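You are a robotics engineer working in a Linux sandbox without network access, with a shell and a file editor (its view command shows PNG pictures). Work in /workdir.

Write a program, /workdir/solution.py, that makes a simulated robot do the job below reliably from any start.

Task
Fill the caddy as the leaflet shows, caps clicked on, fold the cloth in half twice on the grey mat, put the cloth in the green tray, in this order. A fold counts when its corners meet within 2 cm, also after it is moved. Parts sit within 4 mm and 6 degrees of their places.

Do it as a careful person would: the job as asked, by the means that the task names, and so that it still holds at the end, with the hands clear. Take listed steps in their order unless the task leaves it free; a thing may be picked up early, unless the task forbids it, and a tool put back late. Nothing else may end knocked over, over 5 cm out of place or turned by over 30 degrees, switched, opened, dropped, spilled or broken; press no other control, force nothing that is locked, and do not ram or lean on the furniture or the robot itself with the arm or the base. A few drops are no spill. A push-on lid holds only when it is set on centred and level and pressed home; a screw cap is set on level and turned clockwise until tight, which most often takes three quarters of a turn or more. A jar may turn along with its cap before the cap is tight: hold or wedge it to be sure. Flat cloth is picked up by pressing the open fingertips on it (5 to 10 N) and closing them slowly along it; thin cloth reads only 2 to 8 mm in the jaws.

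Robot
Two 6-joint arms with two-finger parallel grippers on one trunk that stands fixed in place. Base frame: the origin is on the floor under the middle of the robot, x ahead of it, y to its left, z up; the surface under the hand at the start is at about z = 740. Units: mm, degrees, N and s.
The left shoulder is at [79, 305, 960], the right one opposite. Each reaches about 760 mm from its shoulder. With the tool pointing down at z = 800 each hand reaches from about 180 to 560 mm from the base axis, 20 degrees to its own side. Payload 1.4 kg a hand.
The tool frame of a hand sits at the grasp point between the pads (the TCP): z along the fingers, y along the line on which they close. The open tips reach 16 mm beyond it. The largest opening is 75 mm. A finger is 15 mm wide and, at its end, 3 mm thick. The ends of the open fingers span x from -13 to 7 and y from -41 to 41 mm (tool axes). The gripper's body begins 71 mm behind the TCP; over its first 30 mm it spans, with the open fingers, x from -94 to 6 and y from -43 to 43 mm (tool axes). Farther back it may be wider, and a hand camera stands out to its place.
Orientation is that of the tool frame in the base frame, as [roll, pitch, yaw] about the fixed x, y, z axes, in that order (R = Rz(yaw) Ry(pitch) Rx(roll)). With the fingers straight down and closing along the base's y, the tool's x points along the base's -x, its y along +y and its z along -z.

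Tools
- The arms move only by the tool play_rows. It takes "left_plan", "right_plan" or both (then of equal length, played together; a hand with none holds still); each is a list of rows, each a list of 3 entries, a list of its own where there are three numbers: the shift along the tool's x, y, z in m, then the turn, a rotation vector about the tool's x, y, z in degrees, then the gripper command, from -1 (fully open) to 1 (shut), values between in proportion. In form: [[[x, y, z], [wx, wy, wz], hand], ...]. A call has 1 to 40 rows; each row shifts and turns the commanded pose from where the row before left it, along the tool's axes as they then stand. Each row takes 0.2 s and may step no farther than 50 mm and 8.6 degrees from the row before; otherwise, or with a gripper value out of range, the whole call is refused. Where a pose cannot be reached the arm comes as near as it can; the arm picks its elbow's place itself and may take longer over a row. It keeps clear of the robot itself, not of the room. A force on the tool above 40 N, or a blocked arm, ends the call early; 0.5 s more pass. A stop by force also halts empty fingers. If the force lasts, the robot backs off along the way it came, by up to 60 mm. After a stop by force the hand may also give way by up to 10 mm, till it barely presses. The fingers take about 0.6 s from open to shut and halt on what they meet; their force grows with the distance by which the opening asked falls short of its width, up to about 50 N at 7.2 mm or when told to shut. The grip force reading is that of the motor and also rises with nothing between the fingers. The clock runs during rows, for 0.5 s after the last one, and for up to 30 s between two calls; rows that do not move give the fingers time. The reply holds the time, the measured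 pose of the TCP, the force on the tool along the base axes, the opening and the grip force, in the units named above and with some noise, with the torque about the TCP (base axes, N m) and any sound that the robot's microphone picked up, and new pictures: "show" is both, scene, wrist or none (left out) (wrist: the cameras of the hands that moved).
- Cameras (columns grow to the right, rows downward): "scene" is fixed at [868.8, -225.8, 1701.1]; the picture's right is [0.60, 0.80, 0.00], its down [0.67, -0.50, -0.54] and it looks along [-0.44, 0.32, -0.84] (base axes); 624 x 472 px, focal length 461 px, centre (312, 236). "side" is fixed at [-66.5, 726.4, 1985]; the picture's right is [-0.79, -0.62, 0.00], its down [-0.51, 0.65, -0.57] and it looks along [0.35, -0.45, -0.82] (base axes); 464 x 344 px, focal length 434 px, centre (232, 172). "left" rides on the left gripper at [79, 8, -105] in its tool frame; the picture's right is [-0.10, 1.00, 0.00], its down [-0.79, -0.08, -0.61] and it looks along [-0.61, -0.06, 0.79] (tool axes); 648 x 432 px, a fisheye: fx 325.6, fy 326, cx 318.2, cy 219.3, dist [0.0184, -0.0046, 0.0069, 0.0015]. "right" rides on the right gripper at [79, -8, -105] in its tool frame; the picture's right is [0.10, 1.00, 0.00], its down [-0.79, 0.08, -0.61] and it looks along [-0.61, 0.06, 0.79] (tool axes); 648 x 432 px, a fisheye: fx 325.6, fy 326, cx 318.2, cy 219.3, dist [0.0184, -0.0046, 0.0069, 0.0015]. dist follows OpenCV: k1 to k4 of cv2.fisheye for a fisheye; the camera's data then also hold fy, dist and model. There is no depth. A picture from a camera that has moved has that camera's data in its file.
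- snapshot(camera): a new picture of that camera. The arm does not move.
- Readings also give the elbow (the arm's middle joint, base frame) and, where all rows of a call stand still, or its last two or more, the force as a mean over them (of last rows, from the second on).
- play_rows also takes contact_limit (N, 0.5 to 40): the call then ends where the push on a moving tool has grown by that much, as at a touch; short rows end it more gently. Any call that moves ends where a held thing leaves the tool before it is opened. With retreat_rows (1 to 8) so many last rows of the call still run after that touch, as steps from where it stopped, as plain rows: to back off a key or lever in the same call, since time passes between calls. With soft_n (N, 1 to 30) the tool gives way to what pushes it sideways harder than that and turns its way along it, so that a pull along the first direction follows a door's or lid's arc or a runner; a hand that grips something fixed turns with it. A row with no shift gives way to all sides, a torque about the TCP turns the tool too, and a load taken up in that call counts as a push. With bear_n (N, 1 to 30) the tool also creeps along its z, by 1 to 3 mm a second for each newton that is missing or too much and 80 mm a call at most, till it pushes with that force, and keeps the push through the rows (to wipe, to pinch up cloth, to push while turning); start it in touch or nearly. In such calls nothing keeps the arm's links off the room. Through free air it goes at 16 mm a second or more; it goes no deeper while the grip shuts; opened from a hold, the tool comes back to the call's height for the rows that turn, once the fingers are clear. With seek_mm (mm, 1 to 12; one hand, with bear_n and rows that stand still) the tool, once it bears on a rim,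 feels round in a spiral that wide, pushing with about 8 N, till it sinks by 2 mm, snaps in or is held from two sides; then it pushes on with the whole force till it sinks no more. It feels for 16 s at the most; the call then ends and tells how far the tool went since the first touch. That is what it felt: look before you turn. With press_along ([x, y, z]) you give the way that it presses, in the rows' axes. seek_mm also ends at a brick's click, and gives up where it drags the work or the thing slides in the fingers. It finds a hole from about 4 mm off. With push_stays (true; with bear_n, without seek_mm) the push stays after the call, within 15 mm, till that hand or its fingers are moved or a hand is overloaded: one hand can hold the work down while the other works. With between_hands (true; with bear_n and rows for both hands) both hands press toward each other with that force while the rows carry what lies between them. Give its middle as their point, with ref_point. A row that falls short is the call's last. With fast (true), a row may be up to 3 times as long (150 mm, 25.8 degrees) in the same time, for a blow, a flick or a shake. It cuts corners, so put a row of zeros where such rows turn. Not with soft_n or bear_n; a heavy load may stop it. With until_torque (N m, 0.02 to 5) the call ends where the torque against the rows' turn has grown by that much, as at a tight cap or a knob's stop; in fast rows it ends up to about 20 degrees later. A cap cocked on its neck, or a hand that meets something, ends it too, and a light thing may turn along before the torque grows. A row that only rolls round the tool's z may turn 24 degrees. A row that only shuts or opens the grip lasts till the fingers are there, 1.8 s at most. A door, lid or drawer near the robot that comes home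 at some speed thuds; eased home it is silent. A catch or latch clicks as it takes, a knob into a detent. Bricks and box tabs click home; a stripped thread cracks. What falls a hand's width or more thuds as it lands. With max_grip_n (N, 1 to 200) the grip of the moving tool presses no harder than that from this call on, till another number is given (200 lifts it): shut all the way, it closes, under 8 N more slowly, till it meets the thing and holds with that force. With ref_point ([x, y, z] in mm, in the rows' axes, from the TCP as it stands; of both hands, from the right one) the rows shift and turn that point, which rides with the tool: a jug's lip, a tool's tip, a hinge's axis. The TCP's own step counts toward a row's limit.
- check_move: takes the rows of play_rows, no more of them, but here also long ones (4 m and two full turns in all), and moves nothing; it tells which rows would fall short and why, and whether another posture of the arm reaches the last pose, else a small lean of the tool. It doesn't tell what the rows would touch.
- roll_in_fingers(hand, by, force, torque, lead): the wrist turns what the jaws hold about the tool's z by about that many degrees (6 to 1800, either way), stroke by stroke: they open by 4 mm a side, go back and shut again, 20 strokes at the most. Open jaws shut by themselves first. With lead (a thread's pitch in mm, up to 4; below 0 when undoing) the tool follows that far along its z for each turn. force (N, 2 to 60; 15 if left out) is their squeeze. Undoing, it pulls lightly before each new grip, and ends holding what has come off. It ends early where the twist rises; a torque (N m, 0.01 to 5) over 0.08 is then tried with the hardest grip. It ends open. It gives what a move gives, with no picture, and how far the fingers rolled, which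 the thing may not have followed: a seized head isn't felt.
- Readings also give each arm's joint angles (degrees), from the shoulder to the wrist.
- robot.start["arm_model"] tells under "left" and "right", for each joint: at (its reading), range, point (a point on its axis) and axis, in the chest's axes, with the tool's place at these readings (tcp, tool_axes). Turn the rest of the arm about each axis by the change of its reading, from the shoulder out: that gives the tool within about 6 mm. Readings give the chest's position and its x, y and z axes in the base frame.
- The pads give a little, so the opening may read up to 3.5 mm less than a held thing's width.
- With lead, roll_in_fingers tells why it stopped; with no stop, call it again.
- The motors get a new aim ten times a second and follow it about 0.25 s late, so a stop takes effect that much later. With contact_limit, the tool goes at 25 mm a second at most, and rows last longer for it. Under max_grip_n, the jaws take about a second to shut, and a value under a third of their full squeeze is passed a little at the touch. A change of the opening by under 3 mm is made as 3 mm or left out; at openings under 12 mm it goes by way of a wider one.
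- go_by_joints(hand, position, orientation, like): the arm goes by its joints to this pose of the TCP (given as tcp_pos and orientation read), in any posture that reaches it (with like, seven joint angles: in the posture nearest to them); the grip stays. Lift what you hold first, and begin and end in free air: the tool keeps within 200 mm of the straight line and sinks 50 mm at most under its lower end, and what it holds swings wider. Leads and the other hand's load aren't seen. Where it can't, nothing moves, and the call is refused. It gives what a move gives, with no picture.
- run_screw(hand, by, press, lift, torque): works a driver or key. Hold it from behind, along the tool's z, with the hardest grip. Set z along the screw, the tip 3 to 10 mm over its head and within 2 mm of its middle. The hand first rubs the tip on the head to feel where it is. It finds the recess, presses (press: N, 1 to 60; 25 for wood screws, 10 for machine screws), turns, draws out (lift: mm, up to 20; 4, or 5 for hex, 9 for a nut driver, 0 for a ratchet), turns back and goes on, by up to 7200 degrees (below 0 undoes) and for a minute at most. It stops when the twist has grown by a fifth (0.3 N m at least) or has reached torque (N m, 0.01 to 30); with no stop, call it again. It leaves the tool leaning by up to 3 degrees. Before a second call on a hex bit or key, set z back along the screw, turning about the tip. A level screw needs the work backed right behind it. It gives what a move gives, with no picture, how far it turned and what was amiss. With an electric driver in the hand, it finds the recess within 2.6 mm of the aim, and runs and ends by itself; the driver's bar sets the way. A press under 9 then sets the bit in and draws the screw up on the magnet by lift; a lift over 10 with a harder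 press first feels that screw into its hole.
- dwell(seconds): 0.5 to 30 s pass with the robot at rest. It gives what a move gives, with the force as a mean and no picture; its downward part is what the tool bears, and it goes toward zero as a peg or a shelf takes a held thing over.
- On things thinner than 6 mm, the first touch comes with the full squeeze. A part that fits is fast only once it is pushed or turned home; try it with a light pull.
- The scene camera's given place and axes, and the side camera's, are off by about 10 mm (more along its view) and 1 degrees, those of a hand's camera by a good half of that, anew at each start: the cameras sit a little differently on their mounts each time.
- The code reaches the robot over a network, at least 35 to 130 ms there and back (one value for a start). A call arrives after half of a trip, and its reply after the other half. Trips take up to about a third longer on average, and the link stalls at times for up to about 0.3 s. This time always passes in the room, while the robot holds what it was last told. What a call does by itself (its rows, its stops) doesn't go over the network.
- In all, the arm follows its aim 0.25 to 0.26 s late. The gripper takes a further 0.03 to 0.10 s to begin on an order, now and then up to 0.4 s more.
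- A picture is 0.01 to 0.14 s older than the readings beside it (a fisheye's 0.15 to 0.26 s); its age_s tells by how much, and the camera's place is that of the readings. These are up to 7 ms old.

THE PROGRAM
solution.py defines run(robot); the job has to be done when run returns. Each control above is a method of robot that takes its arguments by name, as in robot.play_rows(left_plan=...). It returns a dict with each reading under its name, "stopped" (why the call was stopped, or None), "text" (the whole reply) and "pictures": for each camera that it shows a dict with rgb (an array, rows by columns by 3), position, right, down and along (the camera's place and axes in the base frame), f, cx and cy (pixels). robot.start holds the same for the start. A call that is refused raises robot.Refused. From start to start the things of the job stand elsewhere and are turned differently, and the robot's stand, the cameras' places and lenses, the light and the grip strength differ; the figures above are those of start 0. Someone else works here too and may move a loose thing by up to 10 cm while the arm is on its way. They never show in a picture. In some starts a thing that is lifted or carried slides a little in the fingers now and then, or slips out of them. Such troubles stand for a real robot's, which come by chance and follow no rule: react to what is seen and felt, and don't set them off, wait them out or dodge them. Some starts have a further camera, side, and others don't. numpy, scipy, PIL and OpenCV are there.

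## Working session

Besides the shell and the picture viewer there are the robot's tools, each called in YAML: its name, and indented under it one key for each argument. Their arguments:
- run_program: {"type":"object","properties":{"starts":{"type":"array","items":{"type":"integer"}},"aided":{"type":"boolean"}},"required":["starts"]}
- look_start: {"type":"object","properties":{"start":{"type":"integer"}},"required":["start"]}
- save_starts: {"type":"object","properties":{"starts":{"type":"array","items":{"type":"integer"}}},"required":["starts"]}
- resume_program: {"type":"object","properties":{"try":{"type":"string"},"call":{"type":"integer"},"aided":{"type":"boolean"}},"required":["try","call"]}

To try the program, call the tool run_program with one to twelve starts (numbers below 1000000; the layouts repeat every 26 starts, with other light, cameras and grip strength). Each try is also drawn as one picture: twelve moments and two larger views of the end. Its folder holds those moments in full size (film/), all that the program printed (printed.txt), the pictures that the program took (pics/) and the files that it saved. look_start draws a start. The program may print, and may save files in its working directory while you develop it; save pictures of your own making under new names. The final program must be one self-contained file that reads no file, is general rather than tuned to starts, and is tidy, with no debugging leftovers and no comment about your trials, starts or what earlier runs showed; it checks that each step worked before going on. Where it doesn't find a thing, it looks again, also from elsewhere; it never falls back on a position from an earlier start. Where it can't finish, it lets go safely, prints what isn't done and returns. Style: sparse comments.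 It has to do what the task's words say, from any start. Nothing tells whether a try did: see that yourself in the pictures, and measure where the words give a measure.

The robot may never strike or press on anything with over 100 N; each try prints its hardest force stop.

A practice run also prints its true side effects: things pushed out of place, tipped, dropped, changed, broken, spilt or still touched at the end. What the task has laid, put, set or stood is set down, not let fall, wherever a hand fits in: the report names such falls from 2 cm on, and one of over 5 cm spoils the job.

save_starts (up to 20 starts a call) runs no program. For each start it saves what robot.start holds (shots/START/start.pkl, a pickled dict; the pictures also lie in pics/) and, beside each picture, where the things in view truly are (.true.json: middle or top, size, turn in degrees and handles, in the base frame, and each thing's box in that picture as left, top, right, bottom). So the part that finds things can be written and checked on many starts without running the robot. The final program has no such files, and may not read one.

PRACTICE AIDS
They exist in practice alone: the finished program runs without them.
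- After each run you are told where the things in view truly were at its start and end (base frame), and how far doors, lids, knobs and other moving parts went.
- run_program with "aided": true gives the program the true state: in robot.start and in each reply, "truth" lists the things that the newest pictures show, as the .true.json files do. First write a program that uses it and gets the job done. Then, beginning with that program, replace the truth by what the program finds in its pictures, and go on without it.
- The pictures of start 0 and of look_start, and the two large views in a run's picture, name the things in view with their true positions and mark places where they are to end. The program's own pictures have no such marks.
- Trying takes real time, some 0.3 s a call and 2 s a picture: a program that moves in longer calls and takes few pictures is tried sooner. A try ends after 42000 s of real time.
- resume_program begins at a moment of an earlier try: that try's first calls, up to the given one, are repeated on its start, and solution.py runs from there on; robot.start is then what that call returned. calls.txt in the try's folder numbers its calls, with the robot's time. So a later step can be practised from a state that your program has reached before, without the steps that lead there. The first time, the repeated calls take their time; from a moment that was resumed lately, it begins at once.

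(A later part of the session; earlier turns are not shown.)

```bash
cd /workdir && cp src/l_pinch.py dev/old5_l.txt && cp src/m_cloth.py dev/old5_m.txt && python3 - <<'E'
from ed import *
f='src/l_pinch.py'
sub(f,"def level(spot","def slant(tool):\n    return float(np.degrees(np.arccos(-tool.R[2, 2])))\n\n\ndef level(spot")
sub(f,"width=40., also=(), twists=(0,)):","width=40., also=(), twists=(0,), apart=True):")
sub(f,"            cost[good] += np.where(room","            if apart:\n                room = np.minimum(room, gap(self.other(arm).solids(), balls, 55) - 40)\n            cost[good] += np.where(room")
block(f,"    def pat(self","    def scoop(self",'''    def pat(self, arm, spot, shift=np.zeros(3), force=3.5):
        """Presses on the cloth with shut fingers, and may drag its top layer along."""
        tool = self.posture(arm, spot, np.cross(unit(level(spot - SHOULDER[arm.side], 0)), UP), 1, range(-30, 31, 6), width=0,
                            also=[40 * UP, shift], twists=range(-90, 91, 30))
        self.hover(arm, tool, 0)
        self.touch(arm, tool, -force * UP)
        goal = self.tip(arm) + shift
        for _ in range(3):
            miss, tool = level(goal - self.tip(arm), 0), arm.tool()
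            if norm(miss) > 3:
                self.play({arm: arm.order + arm.line(tool.shifted(miss), 7) - arm.joints(tool)})
        self.relax(arm)
        self.rise(arm)

''')
s=open(f).read(); open(f,'w').write(s[:s.index("\n    def spread(self")])
sub(f,"def straddle(self, arm, tool, gap=0.):","def straddle(self, arm, tool):")
sub(f,"[1:], gap, gap]","[1:], 0, 0]")
f='src/m_cloth.py'
sub(f,"twists=range(-40, 41, 10))","twists=range(-40, 41, 10), apart=False)")
block(f,"    def pick(self","    def far_corners(self",'''    def pick(self, arm, corner, edges, depth, layers, facings):
        """Looks at a corner, whose edges face two ways, and scoops it up; returns its place and whether it is held."""
        def place():
            options = []
            for twist, facing in product(range(-40, 41, 8), facings):
                with suppress(Stuck):
                    way = rot(2, twist) @ -unit(sum(edges))
                    tool = self.astride(arm, corner, way, facing, depth, layers)
                    options.append((slant(tool) ** 2 + .7 * (layers * twist) ** 2 + 500 * (facing != facings[0]), facing, tool, way))
            if not options:
                raise Stuck('the cloth is out of reach')
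            _, arm.facing, tool, way = min(options, key=lambda option: option[0])
            return tool, way

        self.hover(arm, place()[0], depth + 6)
        view, facings = self.look(arm), [arm.facing]
        seen = cloth_corner([view], corner, *edges, self.ground(corner) + 2 * layers - 1)
        self.tell('end ' + arm.side, seen, view)  # dev
        seen = corner if seen is None else seen
        corner = seen if layers == 1 else corner + (seen - corner) / 2
        return corner, self.scoop(arm, *place(), layers)

    def unroll(self, hinges, depth, layers):
        """Sets the held pleats down, each at a spot and facing a way, and lets them spring open."""
        low, wide = 5 + 2 * layers, depth + 8
        poses = lambda *vias: {arm: [self.holding(arm, spot + on * way + up * UP, way) for on, up in vias] for arm, (spot, way) in hinges.items()}
        self.carry(poses((0, low)), free=False)
        for arm, (spot, way) in hinges.items():
            self.settle(arm, spot + low * UP, TIP, 1.5, 2)
        self.tell('laid')  # dev
        self.carry(poses((wide / 2, low)), 6, wide)
        self.carry(poses((wide / 2 + 5, 18), (wide / 2 + 20, 45)), 10)

    def lay_out(self):
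        """Finds the corners; first draws the cloth ahead if its near left one lies by the mat's edge or too close to the robot."""
        quad = self.quad(self.mat.p, MAT + 2)
        lack = max(self.on_mat(-165, 0)[0], 280) - quad[0, 0]
        if lack > 0:
            self.park(self.right)
            with suppress(Stuck):
                self.pat(self.left, quad[3] + 25 * unit(quad[1] - quad[3]), (lack + 15) * self.mat.R[:, 0])
            quad = self.quad(self.mat.p, MAT + 2)
            log('  drawn %.0f' % lack, *self.mat.inv().carry(quad)[:, :2].round()); self.shot('drawn')  # dev
        return quad

    def take_corners(self, quad):
        """Each hand takes a near corner and they pull the edge between them taut; returns how far ahead and left of its corner each grips."""
        axes = rot(2, bearing(quad[0] - quad[1]) - 90)
        (ahead, left, _), corners, insets = axes.T, dict(zip(self.arms, quad)), {}
        for attempt in range(5):
            for arm in [arm for arm in self.arms if arm not in insets]:
                hand = HAND[arm.side]
                corners[arm], held = self.pick(arm, corners[arm], (-ahead, hand * left), K('h', 28) + 3 * attempt, 1, (-hand, hand))
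                if held:
                    insets[arm] = level(arm.grasp - corners[arm], 0) @ axes
                else:
                    self.rise(arm)
            if len(insets) == 2:
                down = {arm: arm.tool() for arm in self.arms}
                with suppress(Slipped):
                    self.carry({arm: [down[arm].shifted(30 * UP + HAND[arm.side] * left * shift) for shift in (0, 12)] for arm in self.arms}, free=False)
                log('   insets', *[v[:2].round() for v in insets.values()], 'span %.0f' % ((self.tip(self.left) - self.tip(self.right)) @ left))  # dev
                insets = {arm: inset for arm, inset in insets.items() if arm.opening > HELD}
                if len(insets) == 2:
                    return insets
                self.carry({arm: [down[arm].shifted((3 if arm in insets else 30) * UP)] for arm in self.arms})
        raise Stuck('a corner of the cloth could not be picked up')

''')
sub(f,"depths = self.take_corners(self.quad(self.mat.p, MAT + 2))","insets = self.take_corners(self.lay_out())")
sub(f,"[-back - depths[arm] / 2 ** .5,","[-back - insets[arm][0],")
sub(f,"max(depths.values()), 1)\n","""max(map(norm, insets.values())), 1)
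        for arm in self.arms:
            view = self.look(arm)
            seen = cloth_corner([view], corners[arm], edge.R[:, 0], HAND[arm.side] * edge.R[:, 1], MAT + 3, 60)
            self.tell('opened', None, view); log('    over', seen if seen is None else (seen - corners[arm]).round()[:2])  # dev
""")
sub(f,"self.stack, K('deepest', 10)","self.stack, K('deepest', 22)")
sub(f,"2 * depth + K('more', 38)","OPEN - 1")
sub(f,"K('facings', (1,))","(-1,)")
sub(f,"K('corner', 100)","K('corner', 92)")
sub(f,"        self.straddle(arm, grip(), K('gap', 0))\n","""        view = self.look(arm)
        seen = cloth_corner([view], corner, *edges, MAT + 4)
        self.tell('stack', None, view); log('    union', seen if seen is None else (seen - corner).round()[:2])  # dev
        corner = corner + 3 * out if seen is None else seen
        self.straddle(arm, grip())
        self.tell('gripped', None, self.look(arm))  # dev
""")
sub(f,"if K('spine', 1):","if K('spine', 0):")
E
sed -i 's/^        unseen = np.isnan(layers).all(0)\[norm(grid.xy - corner\[:2\]) < 5\]/X/' src/l_pinch.py; ./var.sh 118 "[dict(far=-1)]" dbg cdbg cgo; python3 t34.py "dict(far=-1)" "[3,20,23]" | sed 's/  */ /g' | cut -c1-200
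```

```text
3 once tilt 43 gap 30 | gain tilt 30 gap 30 | drape -1 way -135 tilts [65. 57. 45. 30. 22. 19.]stow STUCK missed ['<module>', 'stow'] ('right', array([ 466., -151., 777.]), 45, -1)
20 once tilt 30 gap 30 | gain tilt 33 gap 30 | drape -1 way 123 tilts [45. 43. 35. 17. 3. 12.]stow STUCK missed ['<module>', 'stow'] ('right', array([ 427., -199., 777.]), 45, -1)
23 once tilt 42 gap 30 | gain tilt 45 gap 30 | drape -1 way -143 tilts [48. 43. 33. 16. 3. 12.]stow STUCK missed ['<module>', 'stow'] ('right', array([ 464., -247., 777.]), 45, -1)
```

resume_program:
  try: "118_start3"
  call: 69
  aided: true

```text
start 3: the program ran to its end; ended at 194 s after 14 calls; force stops 0; side effects: wb cloth is still touched; picture: runs/122_start3/film.png
truly, at the start (base frame, mm): marker caddy middle [557.0, 248.0, 763.0], turned -171.0 degrees; black marker middle [373.0, 397.0, 755.0], turned -90.0 degrees; blue marker middle [373.0, 485.0, 755.0], turned -90.0 degrees; red marker middle [373.0, 355.0, 755.0], turned -90.0 degrees; green marker middle [373.0, 441.0, 755.0], turned -90.0 degrees; board eraser middle [669.0, 444.0, 755.0], turned 115.0 degrees; board spray bottle middle [512.0, 400.0, 798.0], turned -144.0 degrees; black marker cap middle [531.0, 483.0, 750.0], turned 92.0 degrees; blue marker cap middle [363.0, 272.0, 750.0], turned -70.0 degrees; red marker cap middle [464.0, 522.0, 750.0], turned -166.0 degrees; green marker cap middle [273.0, 469.0, 750.0], turned 80.0 degrees; cloth middle [473.0, -29.0, 744.0], its own corners [[293.0, 92.0, 743.0], [351.0, -208.0, 743.0], [652.0, -145.0, 743.0], [598.0, 139.0, 743.0]], 99% lying open; grey mat top [484.0, -5.0, 742.0], turned -90.0 degrees; tray top [680.0, -327.0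, 744.0], turned -90.0 degrees
truly, at the end (base frame, mm): marker caddy middle [557.0, 248.0, 763.0], turned -171.0 degrees; black marker middle [373.0, 397.0, 755.0], turned -90.0 degrees; blue marker middle [373.0, 485.0, 755.0], turned -90.0 degrees; red marker middle [373.0, 355.0, 755.0], turned -90.0 degrees; green marker middle [373.0, 441.0, 755.0], turned -90.0 degrees; board eraser middle [669.0, 444.0, 755.0], turned 115.0 degrees; board spray bottle middle [512.0, 400.0, 798.0], turned -144.0 degrees; black marker cap middle [531.0, 483.0, 750.0], turned 92.0 degrees; blue marker cap middle [363.0, 272.0, 750.0], turned -70.0 degrees; red marker cap middle [464.0, 522.0, 750.0], turned -166.0 degrees; green marker cap middle [273.0, 469.0, 750.0], turned 80.0 degrees; cloth middle [412.0, -86.0, 756.0], its own corners [[472.0, -153.0, 794.0], [470.0, -151.0, 780.0], [470.0, -151.0, 778.0], [470.0, -150.0, 795.0]], 23% lying open; grey mat top [484.0, -5.0, 742.0], turned -90.0 degrees; tray top [680.0, -327.0, 744.0], turned -90.0 degrees; green tray middle [680.0, -327.0, 755.0], turned -90.0 degrees; blue charging module middle [559.0, -490.0, 762.0], turned -87.0 degrees
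calls 83 real 46
```

```bash
cd /workdir && sed -i 's/a.opening = max(2,/a.opening = max(4,/' t34.py; ./cs.sh 122 | cut -c1-200; ./cv.sh 6 '122*/[vs]_*'
```

```text
== runs/122_start3
VARIANT {'far': -1}
 drape -1 way -135 tilts [57. 55. 33. 25. 13. 4.]
stack 74 7, -6, 4| 2, 1, 2| -3, -9, 10| SPREAD 14 xy 11 top 25 38.6 75.0  pinch right tilt 9 z 0.7 -0.4 -> -0.7 inner slid -32.1 opening 2.2
gripped 81 5, -4, 15| 1, 0, 2| 2, -2, 16| SPREAD 16 xy 6 top 29 38.6 2.2 
lifted 83 2, -2, 16| 0, 0, 2| 0, 1, 17| SPREAD 17 xy 4 top 57 38.6 2.2 
STUCK missed
```

View /workdir/tmp/a.png

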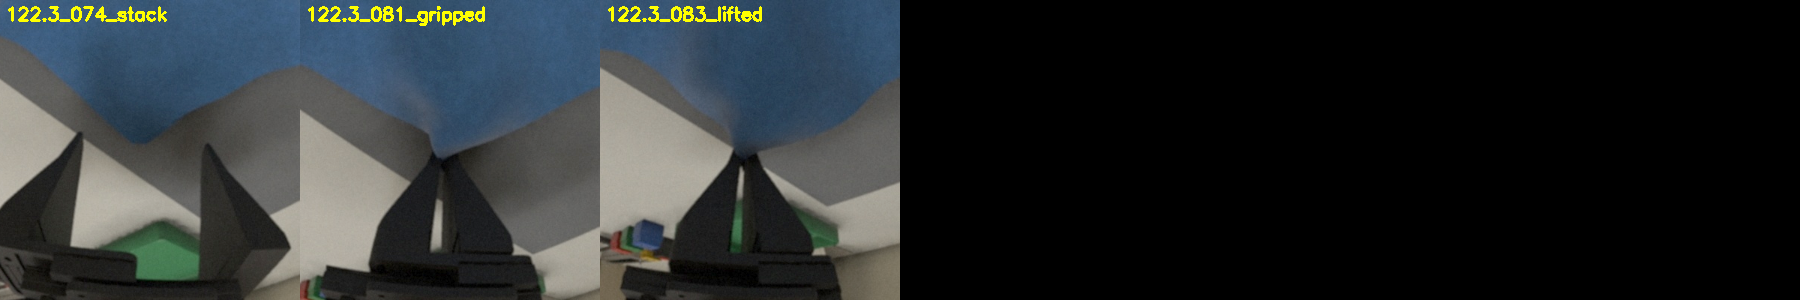

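```bash
cd /workdir && grep -a union runs/122*/out.txt; python3 tr.py 122_start3 right 77 82 | cut -c1-150; python3 tr.py 121_start4 right 90 99 | cut -c1-160;  python3 tr.py 120_start4 right 89 91 | cut -c1-160; grep -n "def finger_points" -B3 -A8 src/b_shapes.py | cut -d- -f2-
```

```text
    union [  7. -14.]
77 [ 465. -146.  759.] [179.  10. 130.] 75.0 [ 479. -159.    5.] [ 474. -152.    3.] [ 472. -153.    1.] [ 469. -162.   11.]
78 [ 465. -146.  760.] [179.  10. 130.] 75.0 [ 479. -159.    5.] [ 474. -152.    3.] [ 472. -153.    1.] [ 469. -162.   11.]
79 [ 470. -145.  759.] [178.  10. 129.] 2.2 [ 477. -157.   16.] [ 473. -153.    3.] [ 473. -152.    1.] [ 475. -154.   17.]
80 [ 470. -145.  760.] [178.  10. 129.] 2.2 [ 477. -156.   16.] [ 473. -152.    3.] [ 472. -152.    1.] [ 474. -154.   17.]
81 [ 470. -145.  760.] [178.  10. 129.] 2.2 [ 477. -156.   16.] [ 473. -152.    3.] [ 472. -152.    1.] [ 474. -154.   17.]
82 [ 465. -140.  795.] [178.  21. 129.] 2.2 [ 472. -153.   52.] [ 470. -151.   38.] [ 470. -151.   36.] [ 470. -150.   53.]
90 [ 442. -100.  759.] [-178.   10.  130.] 67.6 [ 457. -117.   11.] [ 456. -118.    9.] [ 453. -116.    1.] [ 447. -115.   12.]
91 [ 442. -100.  759.] [-178.    9.  131.] 67.6 [ 457. -117.   11.] [ 456. -118.    9.] [ 453. -116.    1.] [ 447. -115.   12.]
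92 [ 443. -101.  758.] [-178.   10.  130.] 4.0 [ 458. -117.   18.] [ 454. -117.    2.] [ 453. -112.    7.] [ 448. -108.   30.]
93 [ 444. -101.  760.] [-178.   10.  130.] 4.0 [ 459. -117.   19.] [ 454. -117.    2.] [ 453. -112.    8.] [ 449. -108.   31.]
94 [ 440. -101.  794.] [-178.   21.  131.] 4.0 [ 454. -118.   57.] [ 452. -120.   40.] [ 450. -114.   44.] [ 443. -107.   65.]
95 [ 441. -101.  793.] [-178.   21.  131.] 4.0 [ 455. -118.   57.] [ 452. -120.   40.] [ 450. -114.   44.] [ 443. -107.   65.]
96 [ 361.   -2. 1008.] [177.  61. 147.] 4.0 [371.  -8. 280.] [379. -16. 267.] [374. -10. 267.] [355.   0. 277.]
97 [ 549. -168. 1010.] [-176.   60.  142.] 4.0 [ 558. -175.  284.] [ 565. -185.  272.] [ 561. -178.  271.] [ 544. -165.  281.]
98 [ 726. -335.  776.] [170.  45. 141.] 4.0 [ 738. -344.   48.] [ 744. -348.   32.] [ 739. -343.   34.] [ 723. -337.   49.]
99 [ 726. -337.  774.] [170.  45. 141.] 23.9 [ 744. -346.   40.] [ 737. -353.   21.] [ 744. -350.   15.] [ 727. -337.   50.]
89 [ 450. -108.  758.] [-179.    9.  130.] 57.6 [ 457. -117.    9.] [ 456. -118.    8.] [ 453. -116.    1.] [ 446. -116.   11.]
90 [ 452. -108.  758.] [-179.    9.  130.] 1.9 [ 444. -102.   26.] [ 458. -115.    5.] [ 457. -114.    0.] [ 441. -103.   32.]
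91 [ 452. -107.  759.] [-179.    9.  130.] 1.9 [ 444. -102.   27.] [ 458. -116.    5.] [ 456. -114.    1.] [ 440. -103.   32.]
    return np.concatenate([np.linspace(a, b, int(norm(b - a) / step) + 1, endpoint=False) for a, b in zip(corners, ends)])


93:def finger_points(opening, sign, step):
    rim = along(FINGER, step)
    plate = np.r_[rim, [[0, 0], [-8, -12], [-8, -30], [-25, -30], [-8, -50], [-35, -50], [-60, -55]]]
    thick = np.interp(plate[:, 1], [-57, -5, 16], [27, 6, 2.8])
    return np.concatenate([np.c_[plate[:, 0], sign * (opening / 2 + t), plate[:, 1]] for t in (0 * thick, thick)])


def hand_balls(side, opening):
    fingers = np.concatenate([finger_points(opening, sign, 9) for sign in (-1, 1)])
```

```bash
cd /workdir && python3 - <<'E'
from ed import *
f='src/m_cloth.py'
sub(f," or arm.opening < 3: raise",": raise")
sub(f,"        corner = corner + 3 * out if seen is None else seen\n","        if seen is not None:\n            corner = corner + (seen - corner) / 4 if norm(seen - corner - 8 * out) < 20 else seen - 6 * out\n")
sub(f,"K('deepest', 22)","K('deepest', 19)")
E
sed -i 's/\\|^    \[a-z~^\]/\\|^    [a-z~^].*[(=]/' cs.sh; ./var.sh 118 "[dict(far=-1)]" dbg cdbg cgo
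```

```text
(no output)
```

resume_program:
  try: "118_start3"
  call: 69
  aided: true

```text
start 3: the program ran to its end; ended at 241 s after 34 calls; force stops 0; side effects: none; picture: runs/123_start3/film.png
truly, at the start (base frame, mm): marker caddy middle [557.0, 248.0, 763.0], turned -171.0 degrees; black marker middle [373.0, 397.0, 755.0], turned -90.0 degrees; blue marker middle [373.0, 485.0, 755.0], turned -90.0 degrees; red marker middle [373.0, 355.0, 755.0], turned -90.0 degrees; green marker middle [373.0, 441.0, 755.0], turned -90.0 degrees; board eraser middle [669.0, 444.0, 755.0], turned 115.0 degrees; board spray bottle middle [512.0, 400.0, 798.0], turned -144.0 degrees; black marker cap middle [531.0, 483.0, 750.0], turned 92.0 degrees; blue marker cap middle [363.0, 272.0, 750.0], turned -70.0 degrees; red marker cap middle [464.0, 522.0, 750.0], turned -166.0 degrees; green marker cap middle [273.0, 469.0, 750.0], turned 80.0 degrees; cloth middle [473.0, -29.0, 744.0], its own corners [[293.0, 92.0, 743.0], [351.0, -208.0, 743.0], [652.0, -145.0, 743.0], [598.0, 139.0, 743.0]], 99% lying open; grey mat top [484.0, -5.0, 742.0], turned -90.0 degrees; tray top [680.0, -327.0, 744.0], turned -90.0 degrees
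truly, at the end (base frame, mm): marker caddy middle [557.0, 248.0, 763.0], turned -171.0 degrees; black marker middle [373.0, 397.0, 755.0], turned -90.0 degrees; blue marker middle [373.0, 485.0, 755.0], turned -90.0 degrees; red marker middle [373.0, 355.0, 755.0], turned -90.0 degrees; green marker middle [373.0, 441.0, 755.0], turned -90.0 degrees; board eraser middle [669.0, 444.0, 755.0], turned 115.0 degrees; board spray bottle middle [512.0, 400.0, 798.0], turned -144.0 degrees; black marker cap middle [531.0, 483.0, 750.0], turned 92.0 degrees; blue marker cap middle [363.0, 272.0, 750.0], turned -70.0 degrees; red marker cap middle [464.0, 522.0, 750.0], turned -166.0 degrees; green marker cap middle [273.0, 469.0, 750.0], turned 80.0 degrees; cloth middle [661.0, -335.0, 761.0], its own corners [[594.0, -254.0, 745.0], [608.0, -261.0, 746.0], [607.0, -267.0, 745.0], [590.0, -256.0, 745.0]], 21% lying open; grey mat top [484.0, -5.0, 742.0], turned -90.0 degrees; tray top [680.0, -327.0, 744.0], turned -90.0 degrees
calls 103 real 177
```

```bash
cd /workdir && ./cs.sh 123 | cut -c1-200; ./cv.sh 6 '123*/[vs]_*'
```

```text
== runs/123_start3
VARIANT {'far': -1}
 refit tray 0.91 moved [-2.3 -1.2 2.3] err [-0.6 -1.1 1.2] tilt None
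 drape -1 way 135 tilts [60. 51. 40. 31. 13. 13.]
stack 74 7, -6, 4| 2, 1, 2| -3, -9, 10| SPREAD 14 xy 11 top 25 38.6 75.0 
 union [ 6. -13.] pinch right tilt 9 z 0.3 -0.9 -> -0.9 inner slid -32.0 opening 2.8
gripped 83 7, -10, 6| -1, 0, 1| 4, -6, 12| SPREAD 14 xy 13 top 29 38.6 2.8 
lifted 85 6, -8, 9| -1, 1, 2| 2, -3, 14| SPREAD 14 xy 11 top 61 38.6 2.8 
laid 88 1, -16, 14| -3, -4, 9| 2, -13, 24| SPREAD 27 xy 16 top 50 38.6 2.5 
opened 91 7, -15, 3| -1, -5, 1| 13, -13, 12| SPREAD 22 xy 18 top 49 38.6 23.5 
patted 101 12, -14, 0| -2, -6, 1| 16, -12, 0| SPREAD 20 xy 20 top 49 38.6 0.0 
STOW 103 12, -14, 0| -2, -6, 1| 16, -12, 0| SPREAD 20 xy 20 top 49 38.6 0.0 
```

View /workdir/tmp/a.png

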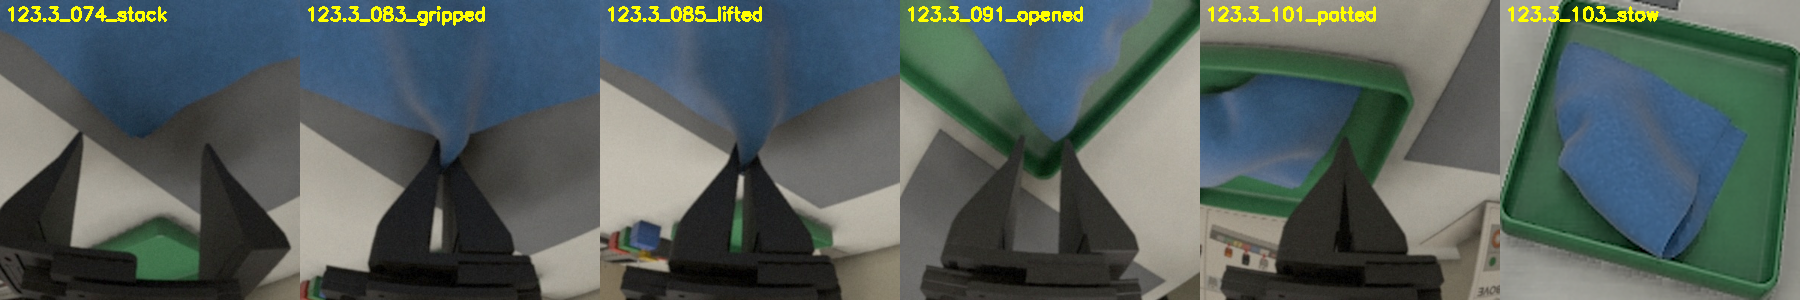

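```bash
cd /workdir
python3 - <<'E'
from ed import *
f='src/m_cloth.py'
s=open(f).read(); s=s[:s.index("    def over(self")]
s+='''    def shift_tray(self, goal):
        """The right hand slides the tray by its near wall."""
        arm = self.right
        inward = rot(2, (bearing(self.tray.pose.R[:, 0]) + 45) % 90 - 45)[:, 0]
        spot, shift = level(self.tray.pose.p - 99.5 * inward, TABLE + 16), level(goal - self.tray.pose.p, 0)
        self.things.remove(self.tray)
        try:
            tool = self.posture(arm, spot, inward, 1, also=[40 * UP, shift, shift + 40 * UP], twists=(0, 180), width=22)
        finally:
            self.things.append(self.tray)
        self.hover(arm, tool, 22)
        self.settle(arm, spot + 30 * UP, TIP, 2)
        self.glide(arm, tool)
        self.grip([arm], 0, 6, max_grip_n=15)
        with suppress(Slipped):
            self.glide(arm, tool.shifted(shift), 8, False)
        self.tray.pose = self.tray.pose.shifted(level(self.tip(arm) - spot, 0))
        self.grip([arm], 22, 4)
        self.rise(arm, 40)
        self.find(self.tray)

    def trailing(self, spot, way, vias):
        """Poses, so far back and up from a spot, in which the right hand holds the corners along the slope of the pack behind them."""
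        return [self.holding(self.right, spot - back * way + up * UP, np.cross(UP, way), pitch=min(10 + up / 3, 60)) for back, up in vias]

    def draping(self):
        """The way to the better of the tray's far corners, and the poses that lead there."""
        options = []
        for way in turn(np.outer([45, 135, 225, 315], UP)) @ self.tray.pose.R[:, 0]:
            with suppress(Stuck):
                poses = self.trailing(level(self.tray.pose.p + K('corner', 92) * way, TABLE + 4), way, K('drape', DRAPE))
                options.append((slant(poses[-1]) - 60 * way @ unit(self.tray.pose.p - SHOULDER['right']), way, poses))
        if not options:
            raise Stuck('the tray is out of reach')
        return min(options, key=lambda option: option[0])[1:]

    def stow(self):
        """The right hand lifts the pack by its four corners and trails it into the tray, which it first draws within reach."""
        arm, (corner, edges) = self.right, self.stack
        out = unit(sum(edges))
        self.find(self.tray)
        self.park(self.left)
        home = self.tray.pose.p
        excess = norm((home - SHOULDER['right'])[:2]) - 510
        if excess > 30:
            self.shift_tray(home + [-excess, np.clip(self.on_mat(0, -325)[1] - home[1], -15, 15), 0])
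        arm.facing = -1
        way, poses = self.draping()
        log('   drape way %.0f' % bearing(way), 'tilt %.0f' % slant(poses[-1]))  # dev
        grip = lambda: self.posture(arm, level(corner - K('deepest', 19) * out), np.cross(UP, out), -1, [0], pitch=8, width=OPEN, also=[40 * UP], twists=(0, -8, 8, -16, 16))
        self.hover(arm, grip(), OPEN)
        view = self.look(arm)
        seen = cloth_corner([view], corner, *edges, MAT + 4)
        self.tell('stack', None, view); log('    union', seen if seen is None else (seen - corner).round()[:2])  # dev
        if seen is not None:
            corner = corner + (seen - corner) / 4 if norm(seen - corner - 8 * out) < 20 else seen - 6 * out
        self.straddle(arm, grip())
        start = level(self.tip(arm))
        self.carry({arm: self.trailing(start, out, [(0, 35)])})
        self.tell('lifted', None, self.look(arm))  # dev
        if self.corners()[:, 2].min() < MAT + 12: raise Stuck('missed')  # dev
        self.carry({arm: self.trailing(start, out, [(35, 125), (100, 210), (120, 250)])})
        self.carry({arm: poses[:1]})
        self.carry({arm: poses[1:]}, 12)
        self.turned = rot(2, bearing(way) - bearing(out))  # dev
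        self.tell('down')  # dev
        self.carry({arm: [arm.tool()] * 4}, 5, K('wide4', 28))
        spot = level(self.tip(arm), TABLE + 4)
        self.carry({arm: self.trailing(spot, way, [(0, 22), (0, 57)])})
        self.tell('freed', None, self.look(arm))  # dev
        for back in K('pats', (6,)):
            self.pat(arm, spot - back * way + 6 * UP)
        self.tell('patted', None, self.look(arm))  # dev
        if excess > 30:
            self.shift_tray(home)
'''
open(f,'w').write(s)
E
./var.sh none "[{}]" dbg cdbg cgo; python3 t34.py "{}" "[1,18,14]" | sed 's/  */ /g' | cut -c1-200
```

```text
1 once tilt 45 gap 30 | fold_again STUCK nan ['pick', 'scoop', 'play'] ('right', array([ 583., -105., 743.]), -95, 1)
18 once tilt 27 gap 30 | gain tilt 57 gap 30 | drape way 39 tilt 28stow tilt 60 gap 30 | 
14 once tilt 27 gap 30 | gain tilt 42 gap 30 | drape way -47 tilt 30stow tilt 60 gap 30 | 
```

```bash
cd /workdir && python3 - <<'E'
from ed import *
f='src/l_pinch.py'
sub(f,"""        with suppress(Slipped):
            self.play({arm: arm.order + arm.joints(tools) - arm.joints(tool)},""","""        changes = arm.joints(tools) - arm.joints(tool)
        if not np.isfinite(changes).all():
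            changes = np.outer(np.minimum(closed, free) - closed / 2, self.sideways(arm, way))
        with suppress(Slipped):
            self.play({arm: arm.order + changes},""")
E
./var.sh none "[{}]" dbg cdbg cgo
```

```text
(no output)
```

run_program:
  starts: [0,14,20,23,18,1]
  aided: true

```text
start 0: the program ran to its end; ended at 278 s after 125 calls; force stops 0; side effects: none; picture: runs/124_start0/film.png
truly, at the start (base frame, mm): marker caddy middle [598.0, 318.0, 764.0], turned 62.0 degrees; black marker middle [373.0, 447.0, 755.0], turned -90.0 degrees; blue marker middle [373.0, 535.0, 755.0], turned -90.0 degrees; red marker middle [373.0, 405.0, 755.0], turned -90.0 degrees; green marker middle [373.0, 491.0, 755.0], turned -90.0 degrees; board eraser middle [590.0, 507.0, 755.0], turned 161.0 degrees; board spray bottle middle [312.0, 299.0, 798.0], turned 27.0 degrees; black marker cap middle [473.0, 379.0, 750.0], turned 96.0 degrees; blue marker cap middle [448.0, 322.0, 750.0], turned 25.0 degrees; red marker cap middle [458.0, 271.0, 750.0], turned -10.0 degrees; green marker cap middle [359.0, 366.0, 750.0], turned -173.0 degrees; cloth middle [445.0, 37.0, 744.0], its own corners [[273.0, 169.0, 741.0], [312.0, -134.0, 743.0], [617.0, -90.0, 743.0], [580.0, 196.0, 743.0]], 99% lying open; grey mat top [484.0, 45.0, 742.0], turned -90.0 degrees; tray top [589.0, -276.0, 744.0], turned -92.0 degrees
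truly, at the end (base frame, mm): marker caddy middle [598.0, 318.0, 764.0], turned 62.0 degrees; black marker middle [373.0, 447.0, 755.0], turned -90.0 degrees; blue marker middle [373.0, 535.0, 755.0], turned -90.0 degrees; red marker middle [373.0, 405.0, 755.0], turned -90.0 degrees; green marker middle [373.0, 491.0, 755.0], turned -90.0 degrees; board eraser middle [590.0, 507.0, 755.0], turned 161.0 degrees; board spray bottle middle [312.0, 299.0, 798.0], turned 27.0 degrees; black marker cap middle [473.0, 379.0, 750.0], turned 96.0 degrees; blue marker cap middle [448.0, 322.0, 750.0], turned 25.0 degrees; red marker cap middle [458.0, 271.0, 750.0], turned -10.0 degrees; green marker cap middle [359.0, 366.0, 750.0], turned -173.0 degrees; cloth middle [596.0, -279.0, 759.0], its own corners [[685.0, -183.0, 755.0], [664.0, -203.0, 753.0], [420.0, -271.0, 743.0], [679.0, -194.0, 763.0]], 32% lying open; grey mat top [484.0, 45.0, 742.0], turned -90.0 degrees; tray top [589.0, -276.0, 744.0], turned -92.0 degrees
calls 125 real 507

start 14: the program ran to its end; ended at 136 s after 64 calls; force stops 0; side effects: wb cloth is still touched; picture: runs/124_start14/film.png
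truly, at the start (base frame, mm): marker caddy middle [522.0, 297.0, 763.0], turned -86.0 degrees; black marker middle [373.0, 347.0, 755.0], turned -90.0 degrees; blue marker middle [373.0, 435.0, 755.0], turned -90.0 degrees; red marker middle [373.0, 305.0, 755.0], turned -90.0 degrees; green marker middle [373.0, 391.0, 755.0], turned -90.0 degrees; board eraser middle [652.0, 215.0, 755.0], turned -85.0 degrees; board spray bottle middle [535.0, 440.0, 798.0], turned 80.0 degrees; black marker cap middle [367.0, 246.0, 750.0], turned -37.0 degrees; blue marker cap middle [290.0, 194.0, 750.0], turned 41.0 degrees; red marker cap middle [377.0, 160.0, 750.0], turned 153.0 degrees; green marker cap middle [428.0, 218.0, 750.0], turned -153.0 degrees; cloth middle [520.0, -78.0, 744.0], its own corners [[362.0, 70.0, 743.0], [370.0, -235.0, 743.0], [678.0, -221.0, 743.0], [671.0, 67.0, 743.0]], 99% lying open; grey mat top [484.0, -55.0, 742.0], turned -90.0 degrees; tray top [715.0, -398.0, 744.0], turned -92.0 degrees
truly, at the end (base frame, mm): marker caddy middle [522.0, 297.0, 763.0], turned -86.0 degrees; black marker middle [373.0, 347.0, 755.0], turned -90.0 degrees; blue marker middle [373.0, 435.0, 755.0], turned -90.0 degrees; red marker middle [373.0, 305.0, 755.0], turned -90.0 degrees; green marker middle [373.0, 391.0, 755.0], turned -90.0 degrees; board eraser middle [652.0, 215.0, 755.0], turned -85.0 degrees; board spray bottle middle [535.0, 440.0, 798.0], turned 80.0 degrees; black marker cap middle [367.0, 246.0, 750.0], turned -37.0 degrees; blue marker cap middle [290.0, 194.0, 750.0], turned 41.0 degrees; red marker cap middle [377.0, 160.0, 750.0], turned 153.0 degrees; green marker cap middle [428.0, 218.0, 750.0], turned -153.0 degrees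; cloth middle [416.0, -45.0, 746.0], its own corners [[486.0, 80.0, 778.0], [454.0, -193.0, 756.0], [460.0, -206.0, 743.0], [498.0, 94.0, 743.0]], 50% lying open; grey mat top [484.0, -55.0, 742.0], turned -90.0 degrees; tray top [715.0, -398.0, 744.0], turned -92.0 degrees; leaflet middle [867.0, 168.0, 873.0], turned -85.0 degrees
calls 64 real 250

start 20: the program ran to its end; ended at 189 s after 92 calls; force stops 0; side effects: wb cloth is still touched; picture: runs/124_start20/film.png
truly, at the start (base frame, mm): marker caddy middle [478.0, 255.0, 763.0], turned -85.0 degrees; black marker middle [323.0, 347.0, 755.0], turned -90.0 degrees; blue marker middle [323.0, 435.0, 755.0], turned -90.0 degrees; red marker middle [323.0, 305.0, 755.0], turned -90.0 degrees; green marker middle [323.0, 391.0, 755.0], turned -90.0 degrees; board eraser middle [468.0, 405.0, 755.0], turned 8.0 degrees; board spray bottle middle [364.0, 215.0, 798.0], turned -176.0 degrees; black marker cap middle [289.0, 151.0, 750.0], turned 169.0 degrees; blue marker cap middle [383.0, 150.0, 750.0], turned 16.0 degrees; red marker cap middle [564.0, 329.0, 750.0], turned -90.0 degrees; green marker cap middle [579.0, 263.0, 750.0], turned -129.0 degrees; cloth middle [396.0, -65.0, 744.0], its own corners [[214.0, 51.0, 741.0], [278.0, -247.0, 743.0], [578.0, -176.0, 743.0], [517.0, 106.0, 743.0]], 99% lying open; grey mat top [434.0, -55.0, 742.0], turned -90.0 degrees; tray top [592.0, -380.0, 744.0], turned -102.0 degrees
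truly, at the end (base frame, mm): marker caddy middle [478.0, 255.0, 763.0], turned -85.0 degrees; black marker middle [323.0, 347.0, 755.0], turned -90.0 degrees; blue marker middle [323.0, 435.0, 755.0], turned -90.0 degrees; red marker middle [323.0, 305.0, 755.0], turned -90.0 degrees; green marker middle [323.0, 391.0, 755.0], turned -90.0 degrees; board eraser middle [468.0, 405.0, 755.0], turned 8.0 degrees; board spray bottle middle [364.0, 215.0, 798.0], turned -176.0 degrees; black marker cap middle [289.0, 151.0, 750.0], turned 169.0 degrees; blue marker cap middle [383.0, 150.0, 750.0], turned 16.0 degrees; red marker cap middle [564.0, 329.0, 750.0], turned -90.0 degrees; green marker cap middle [579.0, 263.0, 750.0], turned -129.0 degrees; cloth middle [364.0, -22.0, 751.0], its own corners [[450.0, 69.0, 789.0], [433.0, -167.0, 749.0], [389.0, -183.0, 751.0], [349.0, 119.0, 743.0]], 47% lying open; grey mat top [434.0, -55.0, 742.0], turned -90.0 degrees; tray top [592.0, -380.0, 744.0], turned -102.0 degrees; leaflet middle [760.0, 143.0, 873.0], turned -81.0 degrees
calls 92 real 324

start 23: the program ran to its end; ended at 257 s after 129 calls; force stops 0; side effects: wb cloth is still touched; picture: runs/124_start23/film.png
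truly, at the start (base frame, mm): marker caddy middle [540.0, 184.0, 763.0], turned -91.0 degrees; black marker middle [373.0, 297.0, 755.0], turned -90.0 degrees; blue marker middle [373.0, 385.0, 755.0], turned -90.0 degrees; red marker middle [373.0, 255.0, 755.0], turned -90.0 degrees; green marker middle [373.0, 341.0, 755.0], turned -90.0 degrees; board eraser middle [633.0, 368.0, 755.0], turned -149.0 degrees; board spray bottle middle [518.0, 320.0, 798.0], turned -155.0 degrees; black marker cap middle [306.0, 106.0, 750.0], turned 169.0 degrees; blue marker cap middle [408.0, 153.0, 750.0], turned 133.0 degrees; red marker cap middle [688.0, 108.0, 750.0], turned 177.0 degrees; green marker cap middle [425.0, 99.0, 750.0], turned -174.0 degrees; cloth middle [439.0, -120.0, 744.0], its own corners [[269.0, 13.0, 741.0], [304.0, -290.0, 743.0], [609.0, -248.0, 743.0], [576.0, 38.0, 743.0]], 99% lying open; grey mat top [484.0, -105.0, 742.0], turned -90.0 degrees; tray top [595.0, -416.0, 744.0], turned -98.0 degrees
truly, at the end (base frame, mm): marker caddy middle [540.0, 184.0, 763.0], turned -91.0 degrees; black marker middle [373.0, 297.0, 755.0], turned -90.0 degrees; blue marker middle [373.0, 385.0, 755.0], turned -90.0 degrees; red marker middle [373.0, 255.0, 755.0], turned -90.0 degrees; green marker middle [373.0, 341.0, 755.0], turned -90.0 degrees; board eraser middle [633.0, 368.0, 755.0], turned -149.0 degrees; board spray bottle middle [518.0, 320.0, 798.0], turned -155.0 degrees; black marker cap middle [306.0, 106.0, 750.0], turned 169.0 degrees; blue marker cap middle [408.0, 153.0, 750.0], turned 133.0 degrees; red marker cap middle [688.0, 108.0, 750.0], turned 177.0 degrees; green marker cap middle [425.0, 99.0, 750.0], turned -174.0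 degrees; cloth middle [423.0, -84.0, 747.0], its own corners [[480.0, 42.0, 787.0], [490.0, -217.0, 754.0], [498.0, -237.0, 743.0], [475.0, 66.0, 746.0]], 50% lying open; grey mat top [484.0, -105.0, 742.0], turned -90.0 degrees; tray top [595.0, -416.0, 744.0], turned -98.0 degrees; leaflet middle [876.0, 126.0, 873.0], turned -89.0 degrees
calls 129 real 496

start 18: the program ran to its end; ended at 248 s after 107 calls; force stops 0; side effects: none; picture: runs/124_start18/film.png
truly, at the start (base frame, mm): marker caddy middle [691.0, 256.0, 763.0], turned 2.0 degrees; black marker middle [473.0, 397.0, 755.0], turned -90.0 degrees; blue marker middle [473.0, 485.0, 755.0], turned -90.0 degrees; red marker middle [473.0, 355.0, 755.0], turned -90.0 degrees; green marker middle [473.0, 441.0, 755.0], turned -90.0 degrees; board eraser middle [718.0, 420.0, 755.0], turned 51.0 degrees; board spray bottle middle [516.0, 222.0, 798.0], turned 91.0 degrees; black marker cap middle [392.0, 222.0, 750.0], turned -145.0 degrees; blue marker cap middle [440.0, 222.0, 750.0], turned -79.0 degrees; red marker cap middle [358.0, 466.0, 750.0], turned -42.0 degrees; green marker cap middle [533.0, 302.0, 750.0], turned -52.0 degrees; cloth middle [584.0, -5.0, 744.0], its own corners [[413.0, 127.0, 743.0], [450.0, -176.0, 743.0], [755.0, -132.0, 743.0], [720.0, 153.0, 743.0]], 99% lying open; grey mat top [584.0, -5.0, 742.0], turned -90.0 degrees; tray top [759.0, -339.0, 744.0], turned -96.0 degrees
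truly, at the end (base frame, mm): marker caddy middle [691.0, 256.0, 763.0], turned 2.0 degrees; black marker middle [473.0, 397.0, 755.0], turned -90.0 degrees; blue marker middle [473.0, 485.0, 755.0], turned -90.0 degrees; red marker middle [473.0, 355.0, 755.0], turned -90.0 degrees; green marker middle [473.0, 441.0, 755.0], turned -90.0 degrees; board eraser middle [718.0, 420.0, 755.0], turned 51.0 degrees; board spray bottle middle [516.0, 222.0, 798.0], turned 91.0 degrees; black marker cap middle [392.0, 222.0, 750.0], turned -145.0 degrees; blue marker cap middle [440.0, 222.0, 750.0], turned -79.0 degrees; red marker cap middle [358.0, 466.0, 750.0], turned -42.0 degrees; green marker cap middle [533.0, 302.0, 750.0], turned -52.0 degrees; cloth middle [494.0, -95.0, 748.0], its own corners [[568.0, -189.0, 743.0], [552.0, -148.0, 744.0], [564.0, -153.0, 743.0], [550.0, -171.0, 750.0]], 29% lying open; grey mat top [584.0, -5.0, 742.0], turned -90.0 degrees; tray top [760.0, -339.0, 744.0], turned -96.0 degrees; green tray middle [760.0, -339.0, 755.0], turned -96.0 degrees; blue charging module middle [659.0, -490.0, 762.0], turned -87.0 degrees
calls 107 real 352

start 1: the program ran to its end; ended at 4 s after 1 calls; force stops 0; side effects: none; picture: runs/124_start1/film.png
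truly, at the start (base frame, mm): marker caddy middle [689.0, 77.0, 763.0], turned -174.0 degrees; black marker middle [473.0, 147.0, 755.0], turned -90.0 degrees; blue marker middle [473.0, 235.0, 755.0], turned -90.0 degrees; red marker middle [473.0, 105.0, 755.0], turned -90.0 degrees; green marker middle [473.0, 191.0, 755.0], turned -90.0 degrees; board eraser middle [657.0, 225.0, 755.0], turned -103.0 degrees; board spray bottle middle [375.0, -120.0, 798.0], turned -109.0 degrees; black marker cap middle [454.0, 25.0, 750.0], turned 161.0 degrees; blue marker cap middle [392.0, -14.0, 750.0], turned -91.0 degrees; red marker cap middle [631.0, -65.0, 752.0], turned -139.0 degrees; green marker cap middle [362.0, 231.0, 750.0], turned 118.0 degrees; cloth middle [613.0, -254.0, 744.0], its own corners [[433.0, -133.0, 743.0], [491.0, -433.0, 743.0], [792.0, -370.0, 741.0], [738.0, -86.0, 743.0]], 99% lying open; grey mat top [584.0, -255.0, 742.0], turned -90.0 degrees; tray top [654.0, -588.0, 744.0], turned -84.0 degrees
truly, at the end (base frame, mm): marker caddy middle [689.0, 77.0, 763.0], turned -174.0 degrees; black marker middle [473.0, 147.0, 755.0], turned -90.0 degrees; blue marker middle [473.0, 235.0, 755.0], turned -90.0 degrees; red marker middle [473.0, 105.0, 755.0], turned -90.0 degrees; green marker middle [473.0, 191.0, 755.0], turned -90.0 degrees; board eraser middle [657.0, 225.0, 755.0], turned -103.0 degrees; board spray bottle middle [375.0, -120.0, 798.0], turned -109.0 degrees; black marker cap middle [454.0, 25.0, 750.0], turned 161.0 degrees; blue marker cap middle [392.0, -14.0, 750.0], turned -91.0 degrees; red marker cap middle [631.0, -65.0, 752.0], turned -139.0 degrees; green marker cap middle [362.0, 231.0, 750.0], turned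 118.0 degrees; cloth middle [613.0, -254.0, 744.0], its own corners [[433.0, -133.0, 743.0], [491.0, -433.0, 743.0], [792.0, -370.0, 741.0], [738.0, -86.0, 743.0]], 99% lying open; grey mat top [584.0, -255.0, 742.0], turned -90.0 degrees; tray top [654.0, -588.0, 744.0], turned -84.0 degrees
calls 1 real 2
```

```bash
cd /workdir; sed -i 's/\^laid\\|/^laid\\|refit\\|^opened\\|^scooped\\|^stack\\|/' cz.sh; sed -i 's/\^FOLD_AG\\|//' cz.sh; ./cz.sh 124 | cut -c1-500
```

```text
== runs/124_start0
 drawn 43 [-196 130] [-172 -176] [ 134 -134] [110 148] ; l 7 z -0.8 1.5 -> 1.2 sl -1.7 o 1.7 ; r 2 z 1.3 1.7 -> 1.6 sl 4.4 o 1.5
 insets [ 17 -20] [20 23] span 279 1.0,2.0 4.0,1.0 at [ 65 159] [ 58 -149] 2.4,0.9 0.8,-1.3 at [ 7 160] [ -4 -148] 2.1,0.7 -0.4,0.4 at [ 7 160] [ -5 -147]
 over [-1 -0]
 over [-7 -7]
FOLD_ONCE 70 -9, -7, 18| -4, 9, 4| 290 306 top 19 38.9 38.9 ; l 9 z 0.1 2.9 -> 1.6 sl -0.4 o 3.4
raised 84 5, -4, 7| -3, 10, 4| 278 291 top 43 2.9 38.9 
FOLD_AGAIN 92 0, -16, 0| -2, 9, 2| -8, -6, 9| SPREAD 25 xy 25 top 29 39.3 38.9 
 drape way 43 tilt 31
 union [ -1 -19] tilt 9 z 0.4 -1.0 -> 0.2 sl -47.8 o 4.8
lifted 108 11, 3, 36| 3, 10, 13| 0, 14, 37| SPREAD 40 xy 16 top 63 75.0 4.4 
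down 111 76,-265, 39| 66,-254, 6| 62,-248, 42| SPREAD 278 xy 276 top 48 75.0 4.0 
freed 114 85,-268, 29| 65,-248, 9| 73,-251, 41| SPREAD 283 xy 281 top 44 75.0 27.9 
patted 123 85,-266, 12| 66,-245, 10| 75,-260, 20| SPREAD 279 xy 279 top 38 75.0 0.0 
== runs/124_start1
STUCK something is in the way of the arm
== runs/124_start14 ; l 2 z -0.5 0.4 -> 0.6 sl 2.3 o 1.6 ; r 3 z -0.2 0.4 -> 0.4 sl 2.5 o 1.9
 insets [ 19 -21] [21 22] span 273 2.0,4.0 4.0,-1.0 at [ 58 138] [ 24 -172] 3.7,2.1 2.3,-0.7 at [ 25 156] [ -24 -151] 3.8,-0.9 1.8,0.2 at [ 22 153] [ -22 -151]
 over [ -6 -10]
 over [-2 -3]
FOLD_ONCE 50 1, -11, 12| -8, 10, 13| 289 308 top 19 38.4 38.2 ; l 10 z -0.3 2.2 -> 1.1 sl 0.1 o 1.7
raised 64 -12, -14, 35| -6, 13, 13| 276 302 top 36 1.7 38.2 
STUCK missed
== runs/124_start18
 drawn 7 [-166 136] [-132 -172] [ 174 -128] [138 152] ; l 2 z -0.3 0.6 -> 0.1 sl 1.9 o 1.9 ; r 2 z -1.5 -0.4 -> -0.3 sl 1.1 o 1.5
 insets [ 21 -22] [22 20] span 281 2.0,1.0 1.0,0.0 at [ 39 162] [ 36 -146] 3.2,-0.0 -0.9,-1.1 at [ -9 159] [ -21 -149] 3.9,-1.2 -1.1,0.5 at [ -8 158] [ -21 -148]
 over [0 1]
 over [11 3]
FOLD_ONCE 70 -3, -6, 14| -22, 3, 2| 299 307 top 19 38.9 38.9 ; l 16 z -0.7 1.7 -> 1.5 sl -2.3 o 1.9
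raised 82 7, -3, 7| -15, 5, 3| 282 290 top 46 1.9 38.9 
FOLD_AGAIN 90 4, -36, 0| -12, 5, 1| -14, -18, 7| SPREAD 44 xy 44 top 31 39.2 38.9 
STUCK the tray is out of reach
== runs/124_start20
 drawn 110 [-162 120] [-130 -186] [ 148 -126] [ 84 156] ; l 1 z 2.0 2.6 -> 2.6 sl -0.6 o 0.0 ; r 4 z 0.7 1.0 -> 0.8 sl -5.4 o 2.6 ; l 1 z 1.7 2.3 -> 2.2 sl -0.7 o 2.0
 insets [17 17] [ 19 -25] span 278 UNSEEN -1.0,-2.0 at [ 20 162] [ -23 -121] UNSEEN -1.5,-7.7 at [ 20 162] [ -31 -136] UNSEEN 13.2,0.4 at [ 20 162] [ -33 -125]
 over [-3 8]
 over [-6 -7]
FOLD_ONCE 80 121, -46, 0| 38, 6, 9| 254 305 top 33 40.0 40.0 ; l 10 z 3.1 6.0 -> 5.5 sl 1.6 o 2.3
raised 92 101, -50, 46| 44, 16, -2| 240 305 top 58 2.3 40.0 
STUCK missed
== runs/124_start23
 drawn 49 [-214 118] [-180 -184] [ 124 -144] [ 98 146] ; l 2 z -0.4 0.6 -> 0.4 sl -0.1 o 1.7 ; r 2 z 0.7 1.1 -> 1.1 sl 2.7 o 2.4
 insets [ 20 -22] [27 16] span 293 ; l 2 z -0.7 0.3 -> 0.3 sl -1.4 o 1.2
 insets [27 16] [ 20 -24] span 280 ; l 3 z -0.6 0.3 -> 0.7 sl -0.7 o 0.0 ; l 6 z -0.8 0.3 -> -0.1 sl 0.2 o 1.4
 insets [27 16] [ 24 -31] span 271 ; l 3 z -0.2 0.6 -> 0.5 sl 0.6 o 2.6
 insets [27 16] [ 30 -26] span 273 UNSEEN 2.0,0.0 at [ 20 162] [ 40 -126] 4.5,0.9 1.9,-0.5 at [ -4 175] [ 19 -131] 4.8,1.2 2.3,0.8 at [ -3 175] [ 16 -131]
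 over [8 0]
 over [-1 0]
FOLD_ONCE 115 8, -3, 12| -8, 20, 11| 283 307 top 24 48.0 48.2 ; r 42 z -0.0 2.7 -> 1.3 sl 1.5 o 1.9
raised 129 5, -24, 41| -8, 20, 11| 261 304 top 47 48.0 1.9 
STUCK missed
```

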